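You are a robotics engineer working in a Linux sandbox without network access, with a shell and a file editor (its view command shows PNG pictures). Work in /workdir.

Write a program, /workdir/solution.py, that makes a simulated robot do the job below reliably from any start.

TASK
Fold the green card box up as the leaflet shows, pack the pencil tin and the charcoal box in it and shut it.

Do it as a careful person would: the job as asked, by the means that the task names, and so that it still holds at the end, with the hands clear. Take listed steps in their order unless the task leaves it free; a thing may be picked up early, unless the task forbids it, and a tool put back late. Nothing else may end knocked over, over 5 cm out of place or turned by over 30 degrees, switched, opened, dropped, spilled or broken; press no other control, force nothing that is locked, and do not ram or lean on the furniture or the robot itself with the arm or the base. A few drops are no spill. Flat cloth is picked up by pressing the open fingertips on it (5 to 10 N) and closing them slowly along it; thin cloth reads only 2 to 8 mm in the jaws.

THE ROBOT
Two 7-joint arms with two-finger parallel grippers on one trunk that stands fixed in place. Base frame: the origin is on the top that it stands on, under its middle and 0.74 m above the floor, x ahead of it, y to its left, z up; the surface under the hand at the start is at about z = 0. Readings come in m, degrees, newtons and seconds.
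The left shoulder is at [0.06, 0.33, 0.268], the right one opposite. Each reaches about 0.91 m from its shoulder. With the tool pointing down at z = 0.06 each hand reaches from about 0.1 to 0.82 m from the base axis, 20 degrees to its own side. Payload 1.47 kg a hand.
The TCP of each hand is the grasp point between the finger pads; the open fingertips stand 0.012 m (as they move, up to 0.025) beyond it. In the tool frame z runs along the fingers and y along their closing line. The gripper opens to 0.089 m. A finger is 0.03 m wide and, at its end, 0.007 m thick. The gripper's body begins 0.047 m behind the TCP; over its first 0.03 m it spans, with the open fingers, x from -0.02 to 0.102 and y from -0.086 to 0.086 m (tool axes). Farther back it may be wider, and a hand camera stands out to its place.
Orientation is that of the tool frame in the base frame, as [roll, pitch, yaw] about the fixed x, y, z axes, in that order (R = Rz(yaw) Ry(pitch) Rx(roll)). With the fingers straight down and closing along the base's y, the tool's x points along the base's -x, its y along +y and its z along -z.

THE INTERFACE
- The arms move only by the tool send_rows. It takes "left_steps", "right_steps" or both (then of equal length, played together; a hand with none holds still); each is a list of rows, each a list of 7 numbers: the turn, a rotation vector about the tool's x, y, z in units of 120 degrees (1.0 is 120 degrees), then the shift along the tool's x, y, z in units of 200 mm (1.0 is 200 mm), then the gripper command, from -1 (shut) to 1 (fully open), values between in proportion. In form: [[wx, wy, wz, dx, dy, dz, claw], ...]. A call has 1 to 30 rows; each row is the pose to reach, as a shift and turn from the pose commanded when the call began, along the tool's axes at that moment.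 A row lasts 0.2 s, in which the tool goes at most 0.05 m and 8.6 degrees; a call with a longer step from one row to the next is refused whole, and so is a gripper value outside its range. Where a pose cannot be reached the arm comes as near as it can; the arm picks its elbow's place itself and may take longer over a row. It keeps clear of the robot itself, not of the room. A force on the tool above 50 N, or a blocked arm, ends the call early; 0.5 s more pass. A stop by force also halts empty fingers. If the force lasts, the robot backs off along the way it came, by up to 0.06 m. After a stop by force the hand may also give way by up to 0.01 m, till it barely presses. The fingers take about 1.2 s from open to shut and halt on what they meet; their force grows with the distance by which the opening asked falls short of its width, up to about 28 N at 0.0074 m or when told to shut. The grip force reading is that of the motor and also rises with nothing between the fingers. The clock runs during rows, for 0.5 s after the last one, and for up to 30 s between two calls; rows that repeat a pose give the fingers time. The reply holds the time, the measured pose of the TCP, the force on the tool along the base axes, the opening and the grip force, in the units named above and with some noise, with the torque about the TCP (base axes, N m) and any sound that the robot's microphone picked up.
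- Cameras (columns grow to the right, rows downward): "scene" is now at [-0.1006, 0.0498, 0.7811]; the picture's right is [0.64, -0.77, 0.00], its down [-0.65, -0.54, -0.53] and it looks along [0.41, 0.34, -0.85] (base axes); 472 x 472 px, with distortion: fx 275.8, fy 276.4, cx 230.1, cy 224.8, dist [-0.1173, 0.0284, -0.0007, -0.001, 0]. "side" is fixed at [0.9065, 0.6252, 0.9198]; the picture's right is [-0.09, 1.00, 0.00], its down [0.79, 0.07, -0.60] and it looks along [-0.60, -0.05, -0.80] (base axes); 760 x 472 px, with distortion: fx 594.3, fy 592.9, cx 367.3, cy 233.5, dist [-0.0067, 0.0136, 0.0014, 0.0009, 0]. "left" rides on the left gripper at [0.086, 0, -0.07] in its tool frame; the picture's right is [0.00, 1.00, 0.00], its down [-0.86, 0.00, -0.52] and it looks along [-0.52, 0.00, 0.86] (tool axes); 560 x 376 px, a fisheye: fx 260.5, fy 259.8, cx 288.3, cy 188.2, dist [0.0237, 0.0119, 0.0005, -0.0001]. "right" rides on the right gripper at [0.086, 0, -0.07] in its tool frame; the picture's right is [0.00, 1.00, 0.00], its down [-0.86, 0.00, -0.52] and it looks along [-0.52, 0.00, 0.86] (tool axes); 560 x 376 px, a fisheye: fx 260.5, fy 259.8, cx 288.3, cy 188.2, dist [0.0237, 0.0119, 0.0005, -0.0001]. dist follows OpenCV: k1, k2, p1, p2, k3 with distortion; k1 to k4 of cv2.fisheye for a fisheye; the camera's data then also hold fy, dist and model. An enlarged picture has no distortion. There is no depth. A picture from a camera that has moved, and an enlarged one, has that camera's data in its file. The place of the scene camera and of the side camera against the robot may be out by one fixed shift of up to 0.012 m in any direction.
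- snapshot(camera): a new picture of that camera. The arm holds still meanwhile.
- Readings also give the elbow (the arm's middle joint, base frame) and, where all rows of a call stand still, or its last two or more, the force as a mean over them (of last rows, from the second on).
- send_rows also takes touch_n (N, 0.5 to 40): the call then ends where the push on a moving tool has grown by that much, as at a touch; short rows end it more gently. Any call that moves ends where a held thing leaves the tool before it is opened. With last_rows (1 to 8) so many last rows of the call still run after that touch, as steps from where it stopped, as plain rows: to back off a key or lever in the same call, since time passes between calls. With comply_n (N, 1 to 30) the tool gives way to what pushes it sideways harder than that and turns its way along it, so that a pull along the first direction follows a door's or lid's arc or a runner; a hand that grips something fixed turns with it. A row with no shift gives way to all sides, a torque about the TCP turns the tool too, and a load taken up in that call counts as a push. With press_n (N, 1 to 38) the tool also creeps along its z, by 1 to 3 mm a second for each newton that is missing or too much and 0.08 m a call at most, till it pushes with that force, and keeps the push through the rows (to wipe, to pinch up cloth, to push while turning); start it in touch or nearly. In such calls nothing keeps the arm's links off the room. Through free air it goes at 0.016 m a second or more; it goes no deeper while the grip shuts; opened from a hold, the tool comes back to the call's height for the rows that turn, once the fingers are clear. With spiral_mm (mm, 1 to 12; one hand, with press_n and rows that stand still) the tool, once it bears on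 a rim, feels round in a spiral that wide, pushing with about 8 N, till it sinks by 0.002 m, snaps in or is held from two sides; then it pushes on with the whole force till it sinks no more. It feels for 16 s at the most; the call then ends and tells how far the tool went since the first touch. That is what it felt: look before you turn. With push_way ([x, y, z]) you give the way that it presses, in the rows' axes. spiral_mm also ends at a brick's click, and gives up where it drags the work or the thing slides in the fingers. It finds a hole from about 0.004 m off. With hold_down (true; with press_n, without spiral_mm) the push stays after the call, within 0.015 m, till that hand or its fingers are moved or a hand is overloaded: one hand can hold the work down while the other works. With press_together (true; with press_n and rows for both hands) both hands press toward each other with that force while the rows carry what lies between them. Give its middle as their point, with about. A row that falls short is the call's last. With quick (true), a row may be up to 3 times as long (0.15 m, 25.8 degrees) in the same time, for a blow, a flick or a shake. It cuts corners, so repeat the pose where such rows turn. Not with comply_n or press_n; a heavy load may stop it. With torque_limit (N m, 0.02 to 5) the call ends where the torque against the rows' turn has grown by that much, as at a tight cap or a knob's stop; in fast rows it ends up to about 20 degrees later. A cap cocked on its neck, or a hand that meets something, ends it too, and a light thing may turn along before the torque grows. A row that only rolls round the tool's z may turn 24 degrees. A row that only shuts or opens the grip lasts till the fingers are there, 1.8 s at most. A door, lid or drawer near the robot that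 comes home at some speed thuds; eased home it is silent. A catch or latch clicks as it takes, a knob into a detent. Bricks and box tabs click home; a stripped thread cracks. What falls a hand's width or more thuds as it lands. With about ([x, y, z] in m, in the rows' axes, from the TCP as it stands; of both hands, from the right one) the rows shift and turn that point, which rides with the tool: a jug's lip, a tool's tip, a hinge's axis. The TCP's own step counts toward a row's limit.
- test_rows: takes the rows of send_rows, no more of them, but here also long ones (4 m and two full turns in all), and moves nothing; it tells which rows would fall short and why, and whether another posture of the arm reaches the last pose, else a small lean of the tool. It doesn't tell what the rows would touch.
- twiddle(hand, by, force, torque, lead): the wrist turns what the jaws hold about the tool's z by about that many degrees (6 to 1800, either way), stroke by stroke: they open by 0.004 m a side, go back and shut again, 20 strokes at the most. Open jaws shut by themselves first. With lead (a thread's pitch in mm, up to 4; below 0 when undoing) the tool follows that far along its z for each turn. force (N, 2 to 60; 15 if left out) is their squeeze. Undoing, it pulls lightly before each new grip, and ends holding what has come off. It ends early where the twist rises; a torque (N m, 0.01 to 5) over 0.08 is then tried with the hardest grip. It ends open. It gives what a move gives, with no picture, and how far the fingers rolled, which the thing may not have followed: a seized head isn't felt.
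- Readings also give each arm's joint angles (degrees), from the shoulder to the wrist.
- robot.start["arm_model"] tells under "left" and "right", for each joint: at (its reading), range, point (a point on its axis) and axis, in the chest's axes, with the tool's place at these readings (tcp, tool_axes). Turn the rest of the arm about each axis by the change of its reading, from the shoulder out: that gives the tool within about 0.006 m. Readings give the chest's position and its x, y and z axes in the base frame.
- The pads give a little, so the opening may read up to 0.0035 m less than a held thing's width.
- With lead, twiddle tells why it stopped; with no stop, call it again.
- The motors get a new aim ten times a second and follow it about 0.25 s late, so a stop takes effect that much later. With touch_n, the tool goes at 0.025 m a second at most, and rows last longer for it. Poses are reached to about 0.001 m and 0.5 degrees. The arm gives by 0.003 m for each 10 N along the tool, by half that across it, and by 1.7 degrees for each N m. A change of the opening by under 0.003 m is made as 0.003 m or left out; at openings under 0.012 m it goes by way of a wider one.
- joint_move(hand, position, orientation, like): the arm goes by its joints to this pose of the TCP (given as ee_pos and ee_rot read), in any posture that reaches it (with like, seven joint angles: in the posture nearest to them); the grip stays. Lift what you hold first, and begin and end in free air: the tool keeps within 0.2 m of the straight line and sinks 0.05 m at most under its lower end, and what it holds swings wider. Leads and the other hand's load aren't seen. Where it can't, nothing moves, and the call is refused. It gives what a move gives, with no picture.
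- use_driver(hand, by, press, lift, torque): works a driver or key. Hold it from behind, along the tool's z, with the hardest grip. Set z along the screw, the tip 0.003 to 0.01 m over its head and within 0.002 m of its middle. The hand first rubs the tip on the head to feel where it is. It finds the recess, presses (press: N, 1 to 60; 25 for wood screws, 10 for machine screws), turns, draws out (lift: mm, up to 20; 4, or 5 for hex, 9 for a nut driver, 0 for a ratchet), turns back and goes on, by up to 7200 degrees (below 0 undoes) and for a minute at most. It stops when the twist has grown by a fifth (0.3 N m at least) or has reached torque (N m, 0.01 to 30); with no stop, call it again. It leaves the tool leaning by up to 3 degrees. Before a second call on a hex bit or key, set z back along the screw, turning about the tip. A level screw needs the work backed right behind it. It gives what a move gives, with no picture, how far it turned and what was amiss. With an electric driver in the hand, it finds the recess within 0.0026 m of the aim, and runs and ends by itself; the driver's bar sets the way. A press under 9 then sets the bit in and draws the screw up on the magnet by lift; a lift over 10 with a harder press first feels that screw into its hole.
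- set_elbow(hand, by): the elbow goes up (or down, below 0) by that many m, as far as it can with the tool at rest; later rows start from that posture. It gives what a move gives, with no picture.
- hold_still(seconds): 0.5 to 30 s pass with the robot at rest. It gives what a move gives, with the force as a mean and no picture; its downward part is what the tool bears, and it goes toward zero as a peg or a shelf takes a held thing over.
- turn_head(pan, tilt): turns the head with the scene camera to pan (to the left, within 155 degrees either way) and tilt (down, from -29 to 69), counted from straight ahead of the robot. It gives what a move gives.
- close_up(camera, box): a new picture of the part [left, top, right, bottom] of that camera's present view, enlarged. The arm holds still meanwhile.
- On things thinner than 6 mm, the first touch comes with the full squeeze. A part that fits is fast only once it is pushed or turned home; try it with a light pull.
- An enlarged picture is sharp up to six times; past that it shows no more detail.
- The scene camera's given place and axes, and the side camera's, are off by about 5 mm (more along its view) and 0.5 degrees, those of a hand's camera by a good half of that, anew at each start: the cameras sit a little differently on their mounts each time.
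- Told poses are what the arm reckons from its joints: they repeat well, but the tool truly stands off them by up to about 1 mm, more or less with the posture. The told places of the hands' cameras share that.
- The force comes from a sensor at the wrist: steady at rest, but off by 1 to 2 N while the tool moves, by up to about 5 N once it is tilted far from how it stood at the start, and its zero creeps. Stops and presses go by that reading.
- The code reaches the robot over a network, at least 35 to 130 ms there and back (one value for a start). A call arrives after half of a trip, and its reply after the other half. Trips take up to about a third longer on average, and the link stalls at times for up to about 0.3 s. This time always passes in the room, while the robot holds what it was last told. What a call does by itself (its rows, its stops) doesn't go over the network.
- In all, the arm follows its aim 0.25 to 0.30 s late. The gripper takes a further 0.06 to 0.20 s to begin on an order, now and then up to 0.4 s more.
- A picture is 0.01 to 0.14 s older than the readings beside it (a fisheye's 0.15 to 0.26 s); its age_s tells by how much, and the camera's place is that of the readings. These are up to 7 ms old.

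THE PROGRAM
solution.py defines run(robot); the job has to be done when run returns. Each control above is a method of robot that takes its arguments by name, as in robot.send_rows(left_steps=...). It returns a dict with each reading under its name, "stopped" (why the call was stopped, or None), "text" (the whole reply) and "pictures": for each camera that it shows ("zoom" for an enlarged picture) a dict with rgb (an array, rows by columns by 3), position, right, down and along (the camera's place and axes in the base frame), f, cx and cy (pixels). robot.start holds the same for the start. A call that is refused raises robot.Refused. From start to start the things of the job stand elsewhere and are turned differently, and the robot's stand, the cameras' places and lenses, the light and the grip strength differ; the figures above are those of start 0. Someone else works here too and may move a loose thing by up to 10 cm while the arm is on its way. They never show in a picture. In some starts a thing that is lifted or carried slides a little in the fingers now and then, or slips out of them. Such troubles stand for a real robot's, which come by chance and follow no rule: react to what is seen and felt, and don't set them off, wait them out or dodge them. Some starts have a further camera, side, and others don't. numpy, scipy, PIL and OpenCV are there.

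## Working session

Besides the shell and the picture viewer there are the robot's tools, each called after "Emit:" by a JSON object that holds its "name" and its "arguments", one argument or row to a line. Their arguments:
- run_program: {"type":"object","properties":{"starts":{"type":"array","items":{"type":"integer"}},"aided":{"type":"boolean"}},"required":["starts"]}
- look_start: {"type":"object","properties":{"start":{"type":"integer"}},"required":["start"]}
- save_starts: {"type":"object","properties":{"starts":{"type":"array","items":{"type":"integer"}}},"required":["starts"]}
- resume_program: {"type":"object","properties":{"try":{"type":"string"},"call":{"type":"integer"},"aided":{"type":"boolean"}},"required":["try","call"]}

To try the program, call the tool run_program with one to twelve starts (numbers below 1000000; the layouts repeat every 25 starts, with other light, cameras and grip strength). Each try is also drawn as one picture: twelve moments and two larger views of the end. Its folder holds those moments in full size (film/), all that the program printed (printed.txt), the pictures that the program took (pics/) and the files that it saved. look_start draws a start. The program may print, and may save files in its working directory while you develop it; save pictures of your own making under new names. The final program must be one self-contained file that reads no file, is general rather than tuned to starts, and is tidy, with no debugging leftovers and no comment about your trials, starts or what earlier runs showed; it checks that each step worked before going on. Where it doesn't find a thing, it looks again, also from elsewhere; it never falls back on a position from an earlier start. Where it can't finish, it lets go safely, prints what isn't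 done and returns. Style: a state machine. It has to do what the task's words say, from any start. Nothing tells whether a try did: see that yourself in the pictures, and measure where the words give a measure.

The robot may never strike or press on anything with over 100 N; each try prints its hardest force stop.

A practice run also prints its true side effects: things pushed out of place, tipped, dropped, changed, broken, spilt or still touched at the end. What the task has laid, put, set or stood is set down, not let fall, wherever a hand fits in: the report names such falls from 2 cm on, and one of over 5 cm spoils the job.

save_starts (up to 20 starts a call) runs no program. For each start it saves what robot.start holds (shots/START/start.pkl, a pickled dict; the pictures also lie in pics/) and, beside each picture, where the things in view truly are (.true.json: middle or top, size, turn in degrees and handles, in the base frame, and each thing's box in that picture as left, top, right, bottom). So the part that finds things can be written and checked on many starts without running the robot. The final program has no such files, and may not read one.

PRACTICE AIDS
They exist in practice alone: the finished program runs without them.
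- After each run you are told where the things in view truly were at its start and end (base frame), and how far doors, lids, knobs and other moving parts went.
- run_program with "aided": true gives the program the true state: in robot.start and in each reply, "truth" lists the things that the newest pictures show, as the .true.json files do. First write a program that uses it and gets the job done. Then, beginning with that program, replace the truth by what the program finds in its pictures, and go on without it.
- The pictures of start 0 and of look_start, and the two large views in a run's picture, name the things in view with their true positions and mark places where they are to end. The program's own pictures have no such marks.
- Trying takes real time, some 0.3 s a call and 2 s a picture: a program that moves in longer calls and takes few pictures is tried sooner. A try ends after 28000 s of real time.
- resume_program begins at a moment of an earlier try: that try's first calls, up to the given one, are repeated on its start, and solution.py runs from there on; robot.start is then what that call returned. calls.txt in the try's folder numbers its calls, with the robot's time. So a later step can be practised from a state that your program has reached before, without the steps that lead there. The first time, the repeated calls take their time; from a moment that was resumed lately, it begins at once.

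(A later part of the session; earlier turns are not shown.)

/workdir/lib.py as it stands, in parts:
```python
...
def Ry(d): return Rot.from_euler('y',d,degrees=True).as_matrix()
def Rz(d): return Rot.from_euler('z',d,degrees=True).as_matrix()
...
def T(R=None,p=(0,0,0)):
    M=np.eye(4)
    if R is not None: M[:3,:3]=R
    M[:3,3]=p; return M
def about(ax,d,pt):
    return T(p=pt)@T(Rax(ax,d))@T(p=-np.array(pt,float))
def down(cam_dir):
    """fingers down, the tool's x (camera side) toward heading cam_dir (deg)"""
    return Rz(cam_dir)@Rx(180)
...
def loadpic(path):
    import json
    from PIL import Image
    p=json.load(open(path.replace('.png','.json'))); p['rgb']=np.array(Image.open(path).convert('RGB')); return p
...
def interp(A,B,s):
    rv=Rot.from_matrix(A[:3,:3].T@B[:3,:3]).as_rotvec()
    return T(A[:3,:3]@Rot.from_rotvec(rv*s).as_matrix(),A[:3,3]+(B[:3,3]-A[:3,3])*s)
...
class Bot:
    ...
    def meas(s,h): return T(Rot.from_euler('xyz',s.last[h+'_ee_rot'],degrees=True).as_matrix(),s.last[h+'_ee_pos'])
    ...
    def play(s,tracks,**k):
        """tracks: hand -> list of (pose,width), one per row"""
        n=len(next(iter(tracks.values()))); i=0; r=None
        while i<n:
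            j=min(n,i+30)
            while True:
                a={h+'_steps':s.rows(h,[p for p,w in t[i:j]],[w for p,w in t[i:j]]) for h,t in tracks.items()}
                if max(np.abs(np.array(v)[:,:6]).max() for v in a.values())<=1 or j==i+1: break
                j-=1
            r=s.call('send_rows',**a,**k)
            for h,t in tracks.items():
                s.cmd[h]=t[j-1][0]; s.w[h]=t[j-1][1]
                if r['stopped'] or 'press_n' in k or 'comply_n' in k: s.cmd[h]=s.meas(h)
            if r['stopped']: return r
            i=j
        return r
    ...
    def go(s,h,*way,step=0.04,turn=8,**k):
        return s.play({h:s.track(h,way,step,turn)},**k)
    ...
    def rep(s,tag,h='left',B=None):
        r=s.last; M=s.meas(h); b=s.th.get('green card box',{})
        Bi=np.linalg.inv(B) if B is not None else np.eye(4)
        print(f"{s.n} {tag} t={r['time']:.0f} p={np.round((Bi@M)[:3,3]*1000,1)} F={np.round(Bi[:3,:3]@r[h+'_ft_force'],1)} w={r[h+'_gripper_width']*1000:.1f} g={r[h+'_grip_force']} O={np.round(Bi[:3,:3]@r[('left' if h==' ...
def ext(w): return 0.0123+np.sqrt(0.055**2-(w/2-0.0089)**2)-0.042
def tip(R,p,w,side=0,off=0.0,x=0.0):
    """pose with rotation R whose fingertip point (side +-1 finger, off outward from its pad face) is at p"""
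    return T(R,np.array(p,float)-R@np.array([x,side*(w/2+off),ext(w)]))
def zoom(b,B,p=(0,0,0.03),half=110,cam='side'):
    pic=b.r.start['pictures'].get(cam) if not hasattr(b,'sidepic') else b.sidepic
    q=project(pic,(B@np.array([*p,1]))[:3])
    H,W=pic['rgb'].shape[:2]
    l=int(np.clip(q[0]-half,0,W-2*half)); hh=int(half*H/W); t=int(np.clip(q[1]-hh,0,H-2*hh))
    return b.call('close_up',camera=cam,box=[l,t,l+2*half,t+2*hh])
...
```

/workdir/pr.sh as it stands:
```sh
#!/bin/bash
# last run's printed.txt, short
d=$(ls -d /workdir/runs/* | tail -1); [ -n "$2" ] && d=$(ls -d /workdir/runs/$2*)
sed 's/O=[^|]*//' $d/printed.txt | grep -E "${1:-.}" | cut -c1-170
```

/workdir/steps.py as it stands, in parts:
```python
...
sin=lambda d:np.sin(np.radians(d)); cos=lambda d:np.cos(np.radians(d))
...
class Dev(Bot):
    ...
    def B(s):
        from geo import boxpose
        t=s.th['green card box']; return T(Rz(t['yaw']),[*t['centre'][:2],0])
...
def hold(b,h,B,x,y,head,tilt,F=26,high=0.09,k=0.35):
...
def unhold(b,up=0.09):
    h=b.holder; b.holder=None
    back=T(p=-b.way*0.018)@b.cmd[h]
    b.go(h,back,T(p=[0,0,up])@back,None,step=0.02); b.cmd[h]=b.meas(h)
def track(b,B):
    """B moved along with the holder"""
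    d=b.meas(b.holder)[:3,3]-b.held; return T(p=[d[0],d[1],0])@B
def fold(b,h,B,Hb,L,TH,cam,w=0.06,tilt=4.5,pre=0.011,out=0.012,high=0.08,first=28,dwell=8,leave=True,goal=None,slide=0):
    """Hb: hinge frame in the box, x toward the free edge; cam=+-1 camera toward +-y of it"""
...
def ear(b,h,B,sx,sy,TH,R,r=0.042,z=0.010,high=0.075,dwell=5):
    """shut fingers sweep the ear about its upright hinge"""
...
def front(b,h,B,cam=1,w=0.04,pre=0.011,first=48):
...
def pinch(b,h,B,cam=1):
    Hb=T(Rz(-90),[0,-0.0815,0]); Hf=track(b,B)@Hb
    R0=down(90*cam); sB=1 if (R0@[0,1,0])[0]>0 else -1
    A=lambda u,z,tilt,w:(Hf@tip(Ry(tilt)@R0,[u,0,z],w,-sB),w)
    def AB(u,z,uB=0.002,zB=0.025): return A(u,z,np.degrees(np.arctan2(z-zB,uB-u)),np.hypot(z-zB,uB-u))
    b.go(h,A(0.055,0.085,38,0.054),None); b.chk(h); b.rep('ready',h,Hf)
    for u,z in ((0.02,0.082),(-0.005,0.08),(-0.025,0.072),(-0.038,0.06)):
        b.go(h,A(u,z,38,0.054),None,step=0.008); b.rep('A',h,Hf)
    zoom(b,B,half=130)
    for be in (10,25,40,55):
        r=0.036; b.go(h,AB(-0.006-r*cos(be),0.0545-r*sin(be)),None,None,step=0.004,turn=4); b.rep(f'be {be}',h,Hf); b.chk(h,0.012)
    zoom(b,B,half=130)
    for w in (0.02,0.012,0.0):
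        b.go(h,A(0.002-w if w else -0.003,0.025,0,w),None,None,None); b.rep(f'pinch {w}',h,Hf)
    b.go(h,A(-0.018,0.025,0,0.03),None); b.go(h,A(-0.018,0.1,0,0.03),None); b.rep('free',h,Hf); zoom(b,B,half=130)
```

```bash
cd /workdir; ./pr.sh | sed 's/box=[^|]*//; s/.BE=-1[0-9] //g' | head -26
```

```text
3 ear 90 t=80 p=[ 44.1 -91.5  34.1] F=[ 0.9 -0.3 -0.3] w=0.0 g=22.5 | LFE=-13 LS=87 RFE=92 RS=90  
5 ear 152 t=88 p=[ 50.4 -53.9  34. ] F=[-0.3 -0.2  0.4] w=0.0 g=22.2 | LFE=-13 LS=87 RFE=147 RS=84  
6 back t=89 p=[  62.6 -105.7   33.9] F=[-0.3  0.1  0.2] w=0.0 g=22.7 | LFE=-13 LS=87 RFE=86 RS=78  
7 free t=91 p=[  62.5 -105.7   98.3] F=[-0.2 -0.2  0.1] w=0.0 g=22.2 | LFE=-13 LS=87 RFE=86 RS=78  
9 nudge t=95 p=[101.5 -50.   59.4] F=[ 5.2 -0.1  2.9] w=0.0 g=22.3 | LFE=-13 LS=87 RFE=86 RS=92  
10 nudged t=96 p=[124.8 -50.3  99.2] F=[0.2 0.1 0. ] w=0.0 g=22.6 | LFE=-13 LS=87 RFE=86 RS=87  
14 ear 90 t=104 p=[-44.7 -91.   34.4] F=[ 0.6 -0.5  0. ] w=0.0 g=22.5 | LFE=92 LS=88 RFE=86 RS=87  
16 ear 152 t=111 p=[-50.4 -53.2  34.6] F=[ 1.  -0.1  0.3] w=0.0 g=22.5 | LFE=146 LS=84 RFE=86 RS=87  
17 back t=113 p=[ -63.  -105.6   34.3] F=[-0.   0.2 -0.4] w=0.0 g=22.1 | LFE=85 LS=83 RFE=86 RS=87  
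18 free t=114 p=[ -62.6 -105.4   98.9] F=[-0.1  0.3  0. ] w=0.0 g=22.2 | LFE=85 LS=83 RFE=86 RS=87  
20 nudge t=117 p=[-101.8  -49.6   60.2] F=[-3.8  0.7  0. ] w=0.0 g=21.8 | LFE=85 LS=92 RFE=86 RS=87  
21 nudged t=118 p=[-124.6  -49.3   99.6] F=[ 0.3 -0.3 -0.4] w=0.0 g=22.5 | LFE=85 LS=87 RFE=86 RS=87  
CALL 21
25 lift z0=0.0008 t=125 p=[78.3  0.  48.1] F=[11.8  1.4  2.6] w=42.0 g=6.5 | IW=11 LFE=85 LS=87 RFE=86 RS=87 WT=11  
26 lift t=127 p=[68.   0.3 62.5] F=[10.3  2.6  5.9] w=41.6 g=5.4 | IW=17 LFE=85 LS=87 RFE=86 RS=87 WT=29  
27 set t=128 p=[92.8 -0.3 27.4] F=[0.3 0.1 0.4] w=39.5 g=0.0 | IW=2 LFE=85 LS=87 RFE=86 RS=87 WT=7  
28 in t=130 p=[81.5  0.2 31.9] F=[13.   1.9  2.5] w=42.0 g=7.2 | IW=4 LFE=85 LS=87 RFE=86 RS=87 WT=11  
29 up 45 t=133 p=[46.6  0.1 92.1] F=[2.9 1.  0.7] w=40.1 g=1.6 | FW=28 IW=14 LFE=85 LS=87 RFE=86 RS=87 WT=28  
30 up 90 t=135 p=[-16.1  -1.1  98.7] F=[ 1.5 -0.1  2.4] w=40.1 g=1.1 | FW=80 IW=9 LFE=88 LS=86 RFE=88 RS=86 WT=23  
31 top t=137 p=[-33.   -0.8  94.6] F=[4.2 1.1 2.9] w=40.5 g=1.9 | FW=90 IW=10 LFE=90 LS=86 RFE=90 RS=86 WT=27  
32 top t=139 p=[-38.7  -0.7  89.2] F=[1.4 1.7 7.7] w=40.1 g=1.4 | FW=91 IW=13 LFE=92 LS=86 RFE=91 RS=87 WT=44  
33 top t=140 p=[-41.6  -0.7  79.6] F=[1.2 1.  7. ] w=40.1 g=0.9 | FW=91 IW=13 LFE=94 LS=87 RFE=94 RS=87 WT=70  
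34 dwelt t=149 p=[-42.2  -0.8  78.7] F=[0.4 1.1 5.7] w=40.1 g=0.7 | FW=91 IW=12 LFE=94 LS=88 RFE=94 RS=88 WT=75  
35 free t=151 p=[ 63.3   0.5 110.9] F=[-0.2 -0.   0.2] w=39.5 g=0.1 | FW=44 IW=3 LFE=85 LS=87 RFE=86 RS=87 WT=38  
CALL 35
36 ready t=153 p=[89.1 -0.2 85.6] F=[-0.1  0.1 -0.1] w=54.0 g=0.0 | FW=42 IW=3 LFE=85 LS=87 RFE=86 RS=87 WT=38  
```

```bash
cd /workdir; python3 - <<'E'
s=open('steps.py').read()
a=s.index("    b.go(h,A(0.055,0.085,38,0.054),None)")
s=s[:a]+'''    b.go(h,A(0.055,0.085,38,0.054),None); b.chk(h)
    b.go(h,*[A(u,z,38,0.054) for u,z in ((0.02,0.084),(-0.005,0.082),(-0.027,0.074),(-0.042,0.06))],None,step=0.008); b.rep('A',h,Hf)
    r=0.041
    for be in (10,25,40,55,68):
        b.go(h,AB(-0.0066-r*cos(be)-0.0005*sin(be),0.0515-r*sin(be)+0.0005*cos(be),zB=np.interp(be,[10,68],[0.025,0.0135])),None,None,step=0.004,turn=4); b.rep(f'be {be}',h,Hf); b.chk(h,0.012)
    for w,z in ((0.016,0.017),(0,0.018),(0,0.014),(0,0.010)):
        b.go(h,A(-0.0033-w/2,z,0,w),None,None,None); b.rep(f'pinch {w} {z}',h,Hf)
        if 'lick' in b.last['text']: print(b.last['text'][-200:])
    b.go(h,A(-0.018,0.012,0,0.03),None); b.go(h,A(-0.018,0.1,0,0.03),None); b.rep('free',h,Hf); zoom(b,B,half=130)
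'''
open('steps.py','w').write(s)
E
cat > solution.py <<'E'
import sys; sys.path.insert(0,'/workdir')
from steps import *
def run(robot):
    b=Dev(robot); h='left'; b.sidepic=loadpic('/workdir/shots/10/pics/000_side.png')
    b.holder='right'; b.held=b.meas('right')[:3,3]; B=b.B()
    pinch(b,h,B)
E
```

```text
(no output)
```

Emit:
{"name": "resume_program", "arguments": {
  "try": "041_start10",
  "call": 63,
  "aided": true
}}

```text
start 10: the program ran to its end; ended at 161 s after 5 calls; force stops 0; side effects: kit box is still touched; kit box front is still touched; kit box inner is still touched; picture: runs/042_start10/film.png
truly, at the start (base frame, m): green card box middle [0.368, 0.472, 0.002], turned 168.0 degrees; pencil tin middle [0.614, 0.692, 0.009], turned -17.0 degrees; green card box inside top [0.368, 0.47, 0.003], turned 168.0 degrees; charcoal box middle [0.121, 0.204, 0.009], turned -1.0 degrees; green card box lid flap middle [0.303, 0.175, 0.002], turned to 0.0 degrees (shut 90.0, open 0.0); green card box left lid wing middle [0.422, 0.244, 0.002], turned to 0.0 degrees (shut 90.0, open 0.0); green card box front wall middle [0.391, 0.575, 0.002], turned to -0.0 degrees (shut 90.0, open 0.0); green card box wall top middle [0.397, 0.603, 0.002], turned to -0.0 degrees (shut 90.0, open 0.0); green card box right front ear middle [0.282, 0.6, 0.002], turned to -0.0 degrees (shut 90.0, open 0.0); green card box right side middle [0.259, 0.495, 0.002], turned to 0.0 degrees (shut 90.0, open 0.0); green card box inner wall middle [0.402, 0.629, 0.002], turned to 0.0 degrees (shut 90.0, open 0.0); green card box left front ear middle [0.499, 0.553, 0.002], turned to -0.0 degrees (shut 90.0, open 0.0); green card box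 left side middle [0.477, 0.448, 0.002], turned to 0.0 degrees (shut 90.0, open 0.0); green card box lid middle [0.324, 0.269, 0.002], turned to 0.0 degrees (shut 90.0, open 0.0); green card box back wall middle [0.345, 0.368, 0.002], turned to -0.0 degrees (shut 90.0, open 0.0); green card box leaflet middle [0.694, 0.276, 0.133], turned -121.0 degrees
truly, at the end (base frame, m): green card box middle [0.372, 0.469, 0.001], turned 168.0 degrees; pencil tin middle [0.614, 0.692, 0.009], turned -17.0 degrees; green card box inside top [0.372, 0.468, 0.003], turned 168.0 degrees; charcoal box middle [0.121, 0.204, 0.009], turned -1.0 degrees; green card box wall top middle [0.388, 0.545, 0.05], turned to 97.7 degrees (shut 90.0, open 0.0); green card box inner wall middle [0.384, 0.523, 0.036], turned to 26.2 degrees (shut 90.0, open 0.0); green card box front wall middle [0.389, 0.549, 0.026], turned to 90.3 degrees (shut 90.0, open 0.0); green card box back wall middle [0.349, 0.366, 0.002], turned to 0.4 degrees (shut 90.0, open 0.0); green card box left front ear middle [0.444, 0.532, 0.026], turned to 92.1 degrees (shut 90.0, open 0.0); green card box right front ear middle [0.333, 0.557, 0.026], turned to 92.2 degrees (shut 90.0, open 0.0); green card box right back ear middle [0.259, 0.387, 0.026], turned to -13.2 degrees (shut 90.0, open 0.0); green card box left back ear middle [0.44, 0.347, 0.026], turned to -12.6 degrees (shut 90.0, open 0.0); green card box right side middle [0.288, 0.488, 0.026], turned to 90.4 degrees (shut 90.0, open 0.0); green card box left side middle [0.456, 0.451, 0.026], turned to 90.4 degrees (shut 90.0, open 0.0); green card box lid middle [0.328, 0.267, 0.002], turned to -0.4 degrees (shut 90.0, open 0.0); green card box right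 lid wing middle [0.228, 0.285, 0.002], turned to -0.0 degrees (shut 90.0, open 0.0)
truly, parts that move: green card box lid flap turns from 90 (shut) to 0 (open) degrees: 0 at the start, 0 to 0 on the way, 0 at the end; green card box left lid wing turns from 90 (shut) to 0 (open) degrees: 0 at the start, 0 to 0 on the way, -0 at the end; green card box front wall turns from 90 (shut) to 0 (open) degrees: -0 at the start, -0.1 to 90.6 on the way, 90.3 at the end; green card box wall top turns from 90 (shut) to 0 (open) degrees: -0 at the start, -0 to 97.7 on the way, 97.7 at the end; green card box right front ear turns from 90 (shut) to 0 (open) degrees: -0 at the start, -13.2 to 146.7 on the way, 92.2 at the end; green card box right side turns from 90 (shut) to 0 (open) degrees: 0 at the start, 0 to 92 on the way, 90.4 at the end; green card box inner wall turns from 90 (shut) to 0 (open) degrees: 0 at the start, 0 to 26.2 on the way, 26.2 at the end; green card box left front ear turns from 90 (shut) to 0 (open) degrees: -0 at the start, -12.6 to 146.4 on the way, 92.1 at the end
2 A t=156 p=[-6.7 -1.2 61.5] F=[ 2.1 -0.4  1.9] w=54.0 g=0.7 O=[-4 -2 27] box=[372, 469, 1],168.0,0 | FW=91 IW=10 LBE=-13 LFE=94 LS=87 RBE=-13 RFE=94 RS=87 WT=68  
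3 be 10 t=158 p=[-13.8  -0.9  57.1] F=[ 0.9 -0.2  2.8] w=54.0 g=0.3 O=[-4 -2 27] box=[372, 469, 1],168.0,0 | FW=91 IW=13 LBE=-13 LFE=94 LS=88 RBE=-13 RFE=94 RS=89 WT=84  
4 be 25 t=160 p=[-14.9  -0.7  51.6] F=[0.2 0.4 3. ] w=47.1 g=1.1 O=[-4 -2 27] box=[372, 469, 1],168.0,0 | FW=90 IW=15 LBE=-13 LFE=93 LS=90 RBE=-13 RFE=93 RS=90 WT=97  
5 be 40 t=161 p=[-15.   -1.   48.5] F=[ 0.  -0.5  1.6] w=41.2 g=2.0 O=[-3 -2 27] box=[372, 469, 1],168.0,0 | FW=90 IW=26 LBE=-13 LFE=92 LS=90 RBE=-13 RFE=92 RS=90 WT=98 stopped in row 4 (left hand): the held thing left the tool; the commanded pose is now the measured one 
NOT REACHED left 0.0 0.0 stopped in row 4 (left hand): the held thing left the tool; the commanded pose is now the measured one [-37.8, 7.7, 3.3, 140.5, 9.5, 38.7, 125.5] [0.3868 0.5338 0.0485] [0.3868 0.5338 0.0485] [0.5, -0.1, 1.6]
```

```bash
cd /workdir; python3 - <<'E'
s=open('lib.py').read()
s=s.replace("""            if r['stopped']: return r
            i=j""","""            if r['stopped'] and 'left the tool' in r['stopped'] and not getattr(s,'carry',0):
                import re
                m=re.search(r'row (\\d+)',r['stopped']); i+=max(0,int(m.group(1))-1) if m else j-i-1
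                s.slips=getattr(s,'slips',0)+1
                if s.slips<50: continue
            if r['stopped']: return r
            i=j""")
open('lib.py','w').write(s)
E
```

```text
(no output)
```

Emit:
{"name": "resume_program", "arguments": {
  "try": "041_start10",
  "call": 63,
  "aided": true
}}

```text
start 10: the program ran to its end; ended at 176 s after 17 calls; force stops 0; side effects: kit box is still touched; picture: runs/043_start10/film.png
truly, at the start (base frame, m): green card box middle [0.368, 0.472, 0.002], turned 168.0 degrees; pencil tin middle [0.614, 0.692, 0.009], turned -17.0 degrees; green card box inside top [0.368, 0.47, 0.003], turned 168.0 degrees; charcoal box middle [0.121, 0.204, 0.009], turned -1.0 degrees; green card box lid flap middle [0.303, 0.175, 0.002], turned to 0.0 degrees (shut 90.0, open 0.0); green card box left lid wing middle [0.422, 0.244, 0.002], turned to 0.0 degrees (shut 90.0, open 0.0); green card box front wall middle [0.391, 0.575, 0.002], turned to -0.0 degrees (shut 90.0, open 0.0); green card box wall top middle [0.397, 0.603, 0.002], turned to -0.0 degrees (shut 90.0, open 0.0); green card box right front ear middle [0.282, 0.6, 0.002], turned to -0.0 degrees (shut 90.0, open 0.0); green card box right side middle [0.259, 0.495, 0.002], turned to 0.0 degrees (shut 90.0, open 0.0); green card box inner wall middle [0.402, 0.629, 0.002], turned to 0.0 degrees (shut 90.0, open 0.0); green card box left front ear middle [0.499, 0.553, 0.002], turned to -0.0 degrees (shut 90.0, open 0.0); green card box left side middle [0.477, 0.448, 0.002], turned to 0.0 degrees (shut 90.0, open 0.0); green card box lid middle [0.324, 0.269, 0.002], turned to 0.0 degrees (shut 90.0, open 0.0); green card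 box back wall middle [0.345, 0.368, 0.002], turned to -0.0 degrees (shut 90.0, open 0.0); green card box leaflet middle [0.694, 0.276, 0.133], turned -121.0 degrees
truly, at the end (base frame, m): green card box middle [0.371, 0.471, 0.001], turned 168.0 degrees; pencil tin middle [0.614, 0.692, 0.009], turned -17.0 degrees; green card box inside top [0.371, 0.469, 0.003], turned 168.0 degrees; charcoal box middle [0.121, 0.204, 0.009], turned -1.0 degrees; green card box back wall middle [0.349, 0.367, 0.002], turned to 0.5 degrees (shut 90.0, open 0.0); green card box inner wall middle [0.39, 0.557, 0.059], turned to 40.7 degrees (shut 90.0, open 0.0); green card box wall top middle [0.395, 0.579, 0.044], turned to 57.0 degrees (shut 90.0, open 0.0); green card box right back ear middle [0.257, 0.388, 0.026], turned to -13.2 degrees (shut 90.0, open 0.0); green card box left back ear middle [0.441, 0.348, 0.026], turned to -12.5 degrees (shut 90.0, open 0.0); green card box front wall middle [0.392, 0.565, 0.021], turned to 52.3 degrees (shut 90.0, open 0.0); green card box right side middle [0.286, 0.489, 0.026], turned to 87.4 degrees (shut 90.0, open 0.0); green card box left side middle [0.457, 0.452, 0.026], turned to 87.3 degrees (shut 90.0, open 0.0); green card box left front ear middle [0.446, 0.537, 0.027], turned to 85.4 degrees (shut 90.0, open 0.0); green card box right front ear middle [0.331, 0.562, 0.027], turned to 85.6 degrees (shut 90.0, open 0.0); green card box lid middle [0.327, 0.268, 0.002], turned to -0.5 degrees (shut 90.0, open 0.0); green card box right lid wing middle [0.228, 0.286, 0.002], turned to -0.0 degrees (shut 90.0, open 0.0)
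truly, parts that move: green card box lid flap turns from 90 (shut) to 0 (open) degrees: 0 at the start, 0 to 0 on the way, 0 at the end; green card box left lid wing turns from 90 (shut) to 0 (open) degrees: 0 at the start, 0 to 0 on the way, -0 at the end; green card box front wall turns from 90 (shut) to 0 (open) degrees: -0 at the start, -0 to 90.6 on the way, 52.3 at the end; green card box wall top turns from 90 (shut) to 0 (open) degrees: -0 at the start, -0 to 98.1 on the way, 57 at the end; green card box right front ear turns from 90 (shut) to 0 (open) degrees: -0 at the start, -0 to 94.3 on the way, 85.6 at the end; green card box right side turns from 90 (shut) to 0 (open) degrees: 0 at the start, 0 to 90.4 on the way, 87.4 at the end; green card box inner wall turns from 90 (shut) to 0 (open) degrees: 0 at the start, 0 to 74.9 on the way, 40.7 at the end; green card box left front ear turns from 90 (shut) to 0 (open) degrees: -0 at the start, -0 to 85.4 on the way, 85.4 at the end
2 A t=156 p=[-6.7 -1.2 61.5] F=[ 2.1 -0.4  1.9] w=54.0 g=0.7 O=[-4 -2 27] box=[372, 469, 1],168.0,0 | FW=91 IW=10 LBE=-13 LS=87 RBE=-13 RFE=94 RS=87 WT=68  
3 be 10 t=158 p=[-13.8  -0.9  57.1] F=[ 0.9 -0.2  2.8] w=54.0 g=0.3 O=[-4 -2 27] box=[372, 469, 1],168.0,0 | FW=91 IW=13 LBE=-13 LS=88 RBE=-13 RFE=94 RS=89 WT=84  
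4 be 25 t=160 p=[-14.9  -0.7  51.6] F=[0.2 0.4 3. ] w=47.1 g=1.1 O=[-4 -2 27] box=[372, 469, 1],168.0,0 | FW=90 IW=15 LBE=-13 LS=90 RBE=-13 RFE=93 RS=90 WT=97  
6 be 40 t=162 p=[-14.4  -0.9  47.3] F=[-1.2 -0.9  4.2] w=40.9 g=1.1 O=[-3 -2 27] box=[372, 469, 1],168.0,0 | FW=90 IW=28 LBE=-13 LS=90 RBE=-13 RFE=92 RS=90 WT=98  
8 be 55 t=165 p=[-12.4  -0.6  42.9] F=[-1.1  1.2  3.6] w=31.5 g=1.7 O=[-3 -2 27] box=[372, 469, 1],168.0,0 | FW=90 IW=45 LBE=-13 LS=90 RBE=-13 RFE=90 RS=90 WT=98  
10 be 68 t=167 p=[-10.2  -0.8  40.4] F=[-2.  -0.8  3.2] w=24.9 g=1.8 O=[-3 -2 27] box=[372, 470, 1],168.0,0 | FW=90 IW=58 LBE=-12 LS=90 RBE=-13 RFE=90 RS=90 WT=98  
11 pinch 0.016 0.017 t=168 p=[-7.6 -0.2 40.5] F=[-8.7 -1.   1.2] w=22.0 g=17.5 O=[-2 -2 27] box=[372, 470, 1],168.0,0 | FW=89 IW=65 LBE=-12 LS=90 RBE=-13 RFE=90 RS=90 WT=95  
12 pinch 0 0.018 t=170 p=[-6.5  0.2 40.4] F=[-5.1 -1.1  0.1] w=20.3 g=23.1 O=[-1 -2 26] box=[371, 470, 1],168.0,0 | FW=89 IW=73 LBE=-12 LS=90 RBE=-13 RFE=90 RS=90 WT=90  
13 pinch 0 0.014 t=172 p=[-6.3  0.2 40.4] F=[-6.5  2.2  7.3] w=20.3 g=22.8 O=[-1 -2 26] box=[371, 471, 1],168.0,0 | FW=89 IW=74 LBE=-12 LS=90 RBE=-13 RFE=90 RS=90 WT=89  
14 pinch 0 0.01 t=173 p=[-6.2  0.1 40.3] F=[-9.6  5.7 17.1] w=19.9 g=22.4 O=[ 0 -2 26] box=[371, 471, 1],168.0,0 | FW=89 IW=75 LBE=-12 LS=90 RBE=-13 RFE=90 RS=90 WT=88  
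16 free t=176 p=[ -3.3   0.7 124.9] F=[0.2 0.  0.2] w=30.0 g=0.1 O=[ 0 -2 26] box=[371, 471, 1],168.0,0 | FW=52 IW=41 LBE=-12 LS=87 RBE=-13 RFE=86 RS=87 WT=57
```

```bash
cd /workdir; python3 - <<'E'
s=open('steps.py').read()
a=s.index("    for be in (10,25,40,55,68):")
s=s[:a]+'''    way=[AB(-0.0066-r*cos(be)-0.0005*sin(be),0.0515-r*sin(be)+0.0005*cos(be),zB=np.interp(be,[10,68],[0.025,0.0135])) for be in (10,25,40,55)]
    b.go(h,*way,None,step=0.004,turn=4); b.rep(f'be',h,Hf); b.chk(h,0.012)
    for u,z in ((-0.021,0.014),(-0.015,0.016),(-0.009,0.017),(-0.003,0.017),(-0.003,0.010)):
        b.go(h,A(u,z,0,0.032),None,None,step=0.002); b.rep(f'push {u} {z}',h,Hf)
        if 'lick' in b.last['text']: print(b.last['text'][-200:])
    b.go(h,A(-0.018,0.012,0,0.032),None); b.go(h,A(-0.018,0.1,0,0.032),None); b.rep('free',h,Hf); zoom(b,B,half=130)
'''
open('steps.py','w').write(s)
E
```

```text
(no output)
```

Emit:
{"name": "resume_program", "arguments": {
  "try": "041_start10",
  "call": 63,
  "aided": true
}}

```text
start 10: the program ran to its end; ended at 172 s after 12 calls; force stops 0; side effects: kit box is still touched; picture: runs/044_start10/film.png
truly, at the start (base frame, m): green card box middle [0.368, 0.472, 0.002], turned 168.0 degrees; pencil tin middle [0.614, 0.692, 0.009], turned -17.0 degrees; green card box inside top [0.368, 0.47, 0.003], turned 168.0 degrees; charcoal box middle [0.121, 0.204, 0.009], turned -1.0 degrees; green card box lid flap middle [0.303, 0.175, 0.002], turned to 0.0 degrees (shut 90.0, open 0.0); green card box left lid wing middle [0.422, 0.244, 0.002], turned to 0.0 degrees (shut 90.0, open 0.0); green card box front wall middle [0.391, 0.575, 0.002], turned to -0.0 degrees (shut 90.0, open 0.0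); green card box wall top middle [0.397, 0.603, 0.002], turned to -0.0 degrees (shut 90.0, open 0.0); green card box right front ear middle [0.282, 0.6, 0.002], turned to -0.0 degrees (shut 90.0, open 0.0); green card box right side middle [0.259, 0.495, 0.002], turned to 0.0 degrees (shut 90.0, open 0.0); green card box inner wall middle [0.402, 0.629, 0.002], turned to 0.0 degrees (shut 90.0, open 0.0); green card box left front ear middle [0.499, 0.553, 0.002], turned to -0.0 degrees (shut 90.0, open 0.0); green card box left side middle [0.477, 0.448, 0.002], turned to 0.0 degrees (shut 90.0, open 0.0); green card box lid middle [0.324, 0.269, 0.002], turned to 0.0 degrees (shut 90.0, open 0.0); green card box back wall middle [0.345, 0.368, 0.002], turned to -0.0 degrees (shut 90.0, open 0.0); green card box leaflet middle [0.694, 0.276, 0.133], turned -121.0 degrees
truly, at the end (base frame, m): green card box middle [0.371, 0.473, 0.001], turned 168.0 degrees; pencil tin middle [0.614, 0.692, 0.009], turned -17.0 degrees; green card box inside top [0.371, 0.472, 0.003], turned 168.0 degrees; charcoal box middle [0.121, 0.204, 0.009], turned -1.0 degrees; green card box back wall middle [0.349, 0.369, 0.002], turned to 0.4 degrees (shut 90.0, open 0.0); green card box inner wall middle [0.391, 0.561, 0.061], turned to 35.3 degrees (shut 90.0, open 0.0); green card box wall top middle [0.395, 0.581, 0.044], turned to 56.4 degrees (shut 90.0, open 0.0); green card box right back ear middle [0.257, 0.391, 0.026], turned to -13.2 degrees (shut 90.0, open 0.0); green card box left back ear middle [0.44, 0.35, 0.026], turned to -12.5 degrees (shut 90.0, open 0.0); green card box front wall middle [0.392, 0.568, 0.021], turned to 52.3 degrees (shut 90.0, open 0.0);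 green card box right side middle [0.286, 0.492, 0.026], turned to 87.4 degrees (shut 90.0, open 0.0); green card box left side middle [0.457, 0.454, 0.026], turned to 87.3 degrees (shut 90.0, open 0.0); green card box left front ear middle [0.446, 0.539, 0.027], turned to 85.4 degrees (shut 90.0, open 0.0); green card box right front ear middle [0.332, 0.564, 0.027], turned to 85.6 degrees (shut 90.0, open 0.0); green card box lid middle [0.327, 0.271, 0.002], turned to -0.5 degrees (shut 90.0, open 0.0); green card box right lid wing middle [0.228, 0.29, 0.002], turned to -0.0 degrees (shut 90.0, open 0.0)
truly, parts that move: green card box lid flap turns from 90 (shut) to 0 (open) degrees: 0 at the start, 0 to 0 on the way, 0 at the end; green card box left lid wing turns from 90 (shut) to 0 (open) degrees: 0 at the start, 0 to 0 on the way, -0 at the end; green card box front wall turns from 90 (shut) to 0 (open) degrees: -0 at the start, -0 to 90.6 on the way, 52.3 at the end; green card box wall top turns from 90 (shut) to 0 (open) degrees: -0 at the start, -0 to 97.6 on the way, 56.4 at the end; green card box right front ear turns from 90 (shut) to 0 (open) degrees: -0 at the start, -0 to 93.6 on the way, 85.6 at the end; green card box right side turns from 90 (shut) to 0 (open) degrees: 0 at the start, 0 to 90.3 on the way, 87.4 at the end; green card box inner wall turns from 90 (shut) to 0 (open) degrees: 0 at the start, 0 to 63.8 on the way, 35.3 at the end; green card box left front ear turns from 90 (shut) to 0 (open) degrees: -0 at the start, -0 to 85.4 on the way, 85.4 at the end
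2 A t=156 p=[-6.8 -1.  61.4] F=[2.  0.3 1.7] w=54.0 g=0.7 O=[-4 -2 27] box=[372, 469, 1],168.0,0 | FW=91 IW=10 LBE=-13 LS=87 RBE=-13 RFE=94 RS=87 WT=68  
4 be t=161 p=[-12.2  -1.2  43.5] F=[ 0.2 -1.6  2.8] w=31.5 g=1.8 O=[-4 -2 27] box=[372, 469, 1],168.0,0 | FW=90 IW=45 LBE=-13 LS=90 RBE=-13 RFE=90 RS=90 WT=98  
5 push -0.021 0.014 t=163 p=[-6.6 -0.5 39. ] F=[-2.5 -2.   2.4] w=31.5 g=1.2 O=[-3 -2 27] box=[372, 469, 1],168.0,0 | FW=89 IW=59 LBE=-13 LS=90 RBE=-13 RFE=90 RS=90 WT=97  
6 push -0.015 0.016 t=164 p=[-3.4 -0.3 38.8] F=[-7.3 -1.8  0.8] w=32.5 g=3.4 O=[-2 -2 27] box=[372, 470, 1],168.0,0 | FW=89 IW=62 LBE=-13 LS=90 RBE=-13 RFE=90 RS=90 WT=97  
7 push -0.009 0.017 t=166 p=[-0.9  0.4 39.3] F=[-12.8  -0.4   1.7] w=33.3 g=6.4 O=[ 2 -3 26] box=[371, 471, 1],168.0,0 | FW=89 IW=62 LBE=-12 LS=90 RBE=-13 RFE=90 RS=90 WT=97  
8 push -0.003 0.017 t=168 p=[ 2.3  0.4 39.7] F=[-18.    1.1   6.1] w=35.5 g=9.4 O=[ 6 -2 24] box=[371, 473, 1],168.0,0 | FW=89 IW=63 LBE=-12 LS=90 RBE=-13 RFE=90 RS=90 WT=96  
9 push -0.003 0.01 t=170 p=[ 3.6  0.3 39.5] F=[-20.1   5.2  20. ] w=36.5 g=12.3 O=[ 7 -2 24] box=[372, 473, 1],168.0,0 | FW=89 IW=64 LBE=-12 LS=90 RBE=-13 RFE=90 RS=90 WT=96  
11 free t=172 p=[ -1.9   0.4 124.8] F=[-0.2  0.4  0.2] w=31.9 g=0.1 O=[ 6 -2 24] box=[371, 473, 1],168.0,0 | FW=52 IW=35 LBE=-12 LS=87 RBE=-13 RFE=86 RS=87 WT=56
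```

```bash
cd /workdir; python3 - <<'E'
s=open('steps.py').read()
a=s.index("    for u,z in ((-0.021,0.014),(-0.015,0.016)")
s=s[:a]+'''    b.go(h,A(-0.022,0.012,0,0.028),A(-0.0235,0.0048,0,0.028),None,step=0.004); b.rep('low',h,Hf)
    b.go(h,A(-0.006,0.0075,0,0),None,None,None); b.rep('pinch',h,Hf); print(b.last['text'][-150:])
    for i in range(4):
        if b.last[h+'_gripper_width']<0.0115: break
        P0=A(-0.0033,0.009,0,0)[0]; c=(P0@[0,0,ext(0),1])[:3]
        b.go(h,*[about(Hf[:3,0],a,c)@P0 for a in (4,-4,4,-4,0)],None,turn=4); b.rep('rock',h,Hf); print(b.last['text'][-150:])
    b.go(h,A(-0.0033,0.005,0,0),None,None); b.rep('down',h,Hf)
    b.go(h,A(-0.018,0.007,0,0.032),None); b.rep('open',h,Hf); b.go(h,A(-0.018,0.1,0,0.032),None); b.rep('free',h,Hf); zoom(b,B,half=130)
'''
open('steps.py','w').write(s)
E
```

```text
(no output)
```

Emit:
{"name": "resume_program", "arguments": {
  "try": "041_start10",
  "call": 63,
  "aided": true
}}

```text
start 10: the program ran to its end; ended at 169 s after 11 calls; force stops 0; side effects: kit box is still touched; picture: runs/045_start10/film.png
truly, at the start (base frame, m): green card box middle [0.368, 0.472, 0.002], turned 168.0 degrees; pencil tin middle [0.614, 0.692, 0.009], turned -17.0 degrees; green card box inside top [0.368, 0.47, 0.003], turned 168.0 degrees; charcoal box middle [0.121, 0.204, 0.009], turned -1.0 degrees; green card box lid flap middle [0.303, 0.175, 0.002], turned to 0.0 degrees (shut 90.0, open 0.0); green card box left lid wing middle [0.422, 0.244, 0.002], turned to 0.0 degrees (shut 90.0, open 0.0); green card box front wall middle [0.391, 0.575, 0.002], turned to -0.0 degrees (shut 90.0, open 0.0); green card box wall top middle [0.397, 0.603, 0.002], turned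 to -0.0 degrees (shut 90.0, open 0.0); green card box right front ear middle [0.282, 0.6, 0.002], turned to -0.0 degrees (shut 90.0, open 0.0); green card box right side middle [0.259, 0.495, 0.002], turned to 0.0 degrees (shut 90.0, open 0.0); green card box inner wall middle [0.402, 0.629, 0.002], turned to 0.0 degrees (shut 90.0, open 0.0); green card box left front ear middle [0.499, 0.553, 0.002], turned to -0.0 degrees (shut 90.0, open 0.0); green card box left side middle [0.477, 0.448, 0.002], turned to 0.0 degrees (shut 90.0, open 0.0); green card box lid middle [0.324, 0.269, 0.002], turned to 0.0 degrees (shut 90.0, open 0.0); green card box back wall middle [0.345, 0.368, 0.002], turned to -0.0 degrees (shut 90.0, open 0.0); green card box leaflet middle [0.694, 0.276, 0.133], turned -121.0 degrees
truly, at the end (base frame, m): green card box middle [0.371, 0.47, 0.001], turned 168.0 degrees; pencil tin middle [0.614, 0.692, 0.009], turned -17.0 degrees; green card box inside top [0.371, 0.468, 0.003], turned 168.0 degrees; charcoal box middle [0.121, 0.204, 0.009], turned -1.0 degrees; green card box back wall middle [0.349, 0.366, 0.002], turned to 0.3 degrees (shut 90.0, open 0.0); green card box wall top middle [0.388, 0.547, 0.051], turned to 77.6 degrees (shut 90.0, open 0.0); green card box inner wall middle [0.387, 0.543, 0.028], turned to 101.4 degrees (shut 90.0, open 0.0); green card box front wall middle [0.389, 0.55, 0.026], turned to 89.6 degrees (shut 90.0, open 0.0); green card box right back ear middle [0.259, 0.387, 0.026], turned to -13.2 degrees (shut 90.0, open 0.0); green card box left back ear middle [0.44, 0.348, 0.026], turned to -12.5 degrees (shut 90.0, open 0.0); green card box right side middle [0.287, 0.488, 0.026], turned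 to 89.7 degrees (shut 90.0, open 0.0); green card box left side middle [0.456, 0.452, 0.026], turned to 89.7 degrees (shut 90.0, open 0.0); green card box left front ear middle [0.444, 0.535, 0.026], turned to 89.6 degrees (shut 90.0, open 0.0); green card box right front ear middle [0.332, 0.559, 0.026], turned to 89.6 degrees (shut 90.0, open 0.0); green card box lid middle [0.328, 0.267, 0.002], turned to -0.3 degrees (shut 90.0, open 0.0); green card box right lid wing middle [0.229, 0.285, 0.002], turned to -0.0 degrees (shut 90.0, open 0.0)
truly, parts that move: green card box lid flap turns from 90 (shut) to 0 (open) degrees: 0 at the start, 0 to 0 on the way, 0 at the end; green card box left lid wing turns from 90 (shut) to 0 (open) degrees: 0 at the start, 0 to 0 on the way, -0 at the end; green card box front wall turns from 90 (shut) to 0 (open) degrees: -0 at the start, -0 to 90.6 on the way, 89.6 at the end; green card box wall top turns from 90 (shut) to 0 (open) degrees: -0 at the start, -0 to 97.6 on the way, 77.6 at the end; green card box right front ear turns from 90 (shut) to 0 (open) degrees: -0 at the start, -0 to 93.6 on the way, 89.6 at the end; green card box right side turns from 90 (shut) to 0 (open) degrees: 0 at the start, 0 to 90.3 on the way, 89.7 at the end; green card box inner wall turns from 90 (shut) to 0 (open) degrees: 0 at the start, 0 to 109.2 on the way, 101.4 at the end; green card box left front ear turns from 90 (shut) to 0 (open) degrees: -0 at the start, -0 to 89.6 on the way, 89.6 at the end
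2 A t=156 p=[-6.8 -1.  61.4] F=[2.  0.3 1.7] w=54.0 g=0.7 O=[-4 -2 27] box=[372, 469, 1],168.0,0 | FW=91 IW=10 LBE=-13 LS=87 RBE=-13 RFE=94 RS=87 WT=68  
4 be t=161 p=[-12.2  -1.2  43.5] F=[ 0.2 -1.6  2.8] w=31.5 g=1.8 O=[-4 -2 27] box=[372, 469, 1],168.0,0 | FW=90 IW=45 LBE=-13 LS=90 RBE=-13 RFE=90 RS=90 WT=98  
6 low t=163 p=[-9.5 -1.9 31.1] F=[-2.2  0.4  3.9] w=28.9 g=1.7 O=[-4 -2 27] box=[372, 469, 1],168.0,0 | FW=89 IW=61 LBE=-13 LS=90 RBE=-13 RFE=90 RS=90 WT=97  
7 pinch t=164 p=[-2.5 -0.8 32.6] F=[3.6 0.8 0.2] w=9.1 g=28.7 O=[-2 -2 27] box=[371, 470, 1],168.0,0 | FW=90 IW=109 LBE=-13 LS=90 RBE=-13 RFE=90 RS=90 WT=71  
]
chest position: [-0.0001, -0.0002, 0.268]
chest axes: [[1.0, 0.0, 0.0003], [0.0, 1.0, 0.0004], [-0.0003, -0.0004, 1.0]]
head pan, tilt: [53.8, 51.4]
8 down t=166 p=[-2.3 -0.8 32.6] F=[-3.9  3.1  9.7] w=9.1 g=28.2 O=[-2 -2 27] box=[371, 470, 1],168.0,0 | FW=90 IW=109 LBE=-12 LS=90 RBE=-13 RFE=90 RS=90 WT=71  
9 open t=168 p=[-0.7 -0.6 31.7] F=[-0.   0.2  0.3] w=31.9 g=0.2 O=[-2 -2 27] box=[371, 470, 1],168.0,0 | FW=90 IW=102 LBE=-12 LS=90 RBE=-13 RFE=90 RS=90 WT=77  
10 free t=169 p=[ -1.8  -0.8 124.5] F=[0.3 0.2 0.5] w=32.5 g=0.1 O=[-2 -2 27] box=[371, 470, 1],168.0,0 | FW=90 IW=101 LBE=-12 LS=90 RBE=-13 RFE=90 RS=90 WT=78
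```

```bash
cd /workdir
cat >> steps.py <<'E'
def seat(b,h,B,cam=1,F=18):
    Hf=track(b,B)@T(Rz(-90),[0,-0.0815,0]); R=down(90*cam)
    P=lambda z:(Hf@tip(R,[-0.008,0,z],0),0)
    b.go(h,P(0.075),P(0.058)); b.go(h,P(0.050),step=0.003,touch_n=2); b.rep('touch',h,Hf)
    b.go(h,*[None]*30,press_n=F); b.rep('seat',h,Hf); print([k for k in b.last if 'left' not in k and 'right' not in k],b.last['text'][:100])
    b.go(h,T(p=[0,0,0.04])@b.cmd[h],None); b.cmd[h]=b.meas(h); b.rep('seated',h,Hf)
E
cat > solution.py <<'E'
import sys; sys.path.insert(0,'/workdir')
from steps import *
def run(robot):
    b=Dev(robot); h='left'; b.sidepic=loadpic('/workdir/shots/10/pics/000_side.png')
    b.holder='right'; b.held=b.meas('right')[:3,3]; B=b.B()
    seat(b,h,B); unhold(b); B=b.B()
    G=lambda z,w:(B@tip(down(0),[0,-0.0782,z],0),w)
    b.go(h,G(0.09,0.035),G(0.03,0.035)); b.go(h,G(0.03,0),None); b.holder=h; b.held=b.meas(h)[:3,3]; b.rep('grip',h,B)
    h='right'; R=Rz(-100)@Ry(-18)@down(0)
    for sx in (1,-1): ear(b,h,B,sx,1,152,R)
    zoom(b,B,half=160); print('CALL',b.n)
    b.go(h,(B@tip(down(-90),[0,0.33,0.12],0),0)); b.chk(h)
    b.go('left',G(0.03,0.035),None,G(0.12,0.035))
    b.go('left',B@tip(down(90),[0,0.0,0.14],0)); b.chk('left')
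    B=b.B(); hold(b,'left',B,0,0.16,90,50,high=0.12); print(b.last['left_joint angles'],b.last['right_joint angles']); B=b.B(); print('CALL',b.n)
    b.go(h,B@tip(down(0),[0,0.33,0.12],0),B@tip(down(90),[0,0.33,0.12],0)); b.chk(h); print(b.last['right_joint angles'])
    fold(b,h,B,T(Rz(0),[0.082,0.205,0]),0.0415,160,1,w=0.04,goal=153,slide=0.035)
    fold(b,h,B,T(Rz(180),[-0.082,0.205,0]),0.0415,160,-1,w=0.04,goal=153,slide=-0.035)
    print('CALL',b.n)
    fold(b,h,B,T(Rz(90),[0,0.2837,0]),0.0403,160,-1,w=0.03,goal=153)
    zoom(b,B,p=(0,0.15,0.03),half=160)
E
tail -1 runs/045_start10/calls.txt
```

```text
74 169.4 s close_up
```

Emit:
{"name": "resume_program", "arguments": {
  "try": "045_start10",
  "call": 73,
  "aided": true
}}

```text
start 10: the program ran to its end; ended at 188 s after 8 calls; force stops 0; side effects: kit box front is still touched; kit box inner is still touched; picture: runs/046_start10/film.png
truly, at the start (base frame, m): green card box middle [0.368, 0.472, 0.002], turned 168.0 degrees; pencil tin middle [0.614, 0.692, 0.009], turned -17.0 degrees; green card box inside top [0.368, 0.47, 0.003], turned 168.0 degrees; charcoal box middle [0.121, 0.204, 0.009], turned -1.0 degrees; green card box lid flap middle [0.303, 0.175, 0.002], turned to 0.0 degrees (shut 90.0, open 0.0); green card box left lid wing middle [0.422, 0.244, 0.002], turned to 0.0 degrees (shut 90.0, open 0.0); green card box front wall middle [0.391, 0.575, 0.002], turned to -0.0 degrees (shut 90.0, open 0.0); green card box wall top middle [0.397, 0.603, 0.002], turned to -0.0 degrees (shut 90.0, open 0.0); green card box right front ear middle [0.282, 0.6, 0.002], turned to -0.0 degrees (shut 90.0, open 0.0); green card box right side middle [0.259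, 0.495, 0.002], turned to 0.0 degrees (shut 90.0, open 0.0); green card box inner wall middle [0.402, 0.629, 0.002], turned to 0.0 degrees (shut 90.0, open 0.0); green card box left front ear middle [0.499, 0.553, 0.002], turned to -0.0 degrees (shut 90.0, open 0.0); green card box left side middle [0.477, 0.448, 0.002], turned to 0.0 degrees (shut 90.0, open 0.0); green card box lid middle [0.324, 0.269, 0.002], turned to 0.0 degrees (shut 90.0, open 0.0); green card box back wall middle [0.345, 0.368, 0.002], turned to -0.0 degrees (shut 90.0, open 0.0); green card box leaflet middle [0.694, 0.276, 0.133], turned -121.0 degrees
truly, at the end (base frame, m): green card box middle [0.366, 0.46, 0.002], turned 168.0 degrees; pencil tin middle [0.614, 0.692, 0.009], turned -17.0 degrees; green card box inside top [0.365, 0.459, 0.003], turned 168.0 degrees; charcoal box middle [0.121, 0.204, 0.009], turned -1.0 degrees; green card box wall top middle [0.382, 0.537, 0.051], turned to 85.3 degrees (shut 90.0, open 0.0); green card box inner wall middle [0.381, 0.534, 0.027], turned to 95.2 degrees (shut 90.0, open 0.0); green card box front wall middle [0.382, 0.54, 0.026], turned to 89.5 degrees (shut 90.0, open 0.0); green card box right front ear middle [0.326, 0.549, 0.026], turned to 89.6 degrees (shut 90.0, open 0.0); green card box right back ear middle [0.253, 0.377, 0.026], turned to -13.2 degrees (shut 90.0, open 0.0); green card box left side middle [0.45, 0.442, 0.026], turned to 89.6 degrees (shut 90.0, open 0.0); green card box right side middle [0.281, 0.478, 0.026], turned to 89.6 degrees (shut 90.0, open 0.0); green card box right lid wing middle [0.223, 0.275, 0.002], turned to 0.0 degrees (shut 90.0, open 0.0); green card box back wall middle [0.343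, 0.356, 0.002], turned to -0.0 degrees (shut 90.0, open 0.0); green card box lid middle [0.323, 0.257, 0.002], turned to 0.0 degrees (shut 90.0, open 0.0); green card box left back ear middle [0.434, 0.338, 0.026], turned to -12.5 degrees (shut 90.0, open 0.0); green card box lid flap middle [0.303, 0.163, 0.002], turned to 0.0 degrees (shut 90.0, open 0.0)
truly, parts that move: green card box lid flap turns from 90 (shut) to 0 (open) degrees: 0 at the start, 0 to 0 on the way, 0 at the end; green card box left lid wing turns from 90 (shut) to 0 (open) degrees: 0 at the start, 0 to 0 on the way, -0 at the end; green card box front wall turns from 90 (shut) to 0 (open) degrees: -0 at the start, -0 to 90.6 on the way, 89.5 at the end; green card box wall top turns from 90 (shut) to 0 (open) degrees: -0 at the start, -0 to 97.6 on the way, 85.3 at the end; green card box right front ear turns from 90 (shut) to 0 (open) degrees: -0 at the start, -0 to 93.6 on the way, 89.6 at the end; green card box right side turns from 90 (shut) to 0 (open) degrees: 0 at the start, 0 to 90.3 on the way, 89.6 at the end; green card box inner wall turns from 90 (shut) to 0 (open) degrees: 0 at the start, 0 to 109.2 on the way, 95.2 at the end; green card box left front ear turns from 90 (shut) to 0 (open) degrees: -0 at the start, -0 to -0 on the way, -0 at the end
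2 touch t=172 p=[-7.7  0.9 77.3] F=[-0.3  0.3  0.5] w=0.0 g=21.8 O=[-2 -2 27] box=[371, 470, 1],168.0,0 | FW=90 IW=98 LBE=-12 LS=90 RBE=-13 RFE=90 RS=90 WT=81 stopped in row 3 (left hand): the force on the tool changed by as much as was asked; the commanded pose now lies on the row's line, as far along as the tool got 
3 seat t=179 p=[-5.8 -0.8 76.5] F=[-3.8  5.7 18.2] w=0.0 g=21.7 O=[-1 -2 27] box=[371, 470, 1],168.0,0 | FW=89 IW=94 LBE=-12 LS=90 RBE=-13 RFE=90 RS=90 WT=85  
['stopped', 'text', 'time', 'chest position', 'chest axes', 'head pan, tilt', 'truth', 'pictures'] time: 178.8
left_ee_pos: [0.3875, 0.5439, 0.0765]
left_ee_rot: [179.7, 0.1, 168.1]
left_ft_force: [-
4 seated t=180 p=[ -7.7   0.6 107.7] F=[-0.   0.2  0.1] w=0.0 g=22.0 O=[-1 -2 27] box=[371, 470, 1],168.0,0 | FW=89 IW=94 LBE=-12 LS=90 RBE=-13 RFE=90 RS=90 WT=85  
7 grip t=186 p=[ -0.3 -77.9  55.2] F=[ 0.  -0.2 -0.1] w=9.7 g=27.6 O=[ 0  0 -1] box=[366, 460, 2],168.0,0 | FW=90 IW=95 LBE=-12 LS=90 RBE=-13 RFE=90 RS=90 WT=85  
NOT REACHED right 0.0223 4.6 None [57.3, 44.9, 23.7, 85.4, -33.8, 33.3, 29.0] [0.2193 0.3543 0.0953] [0.2405 0.3608 0.0976] [-0.3, -0.1, -0.6]
```

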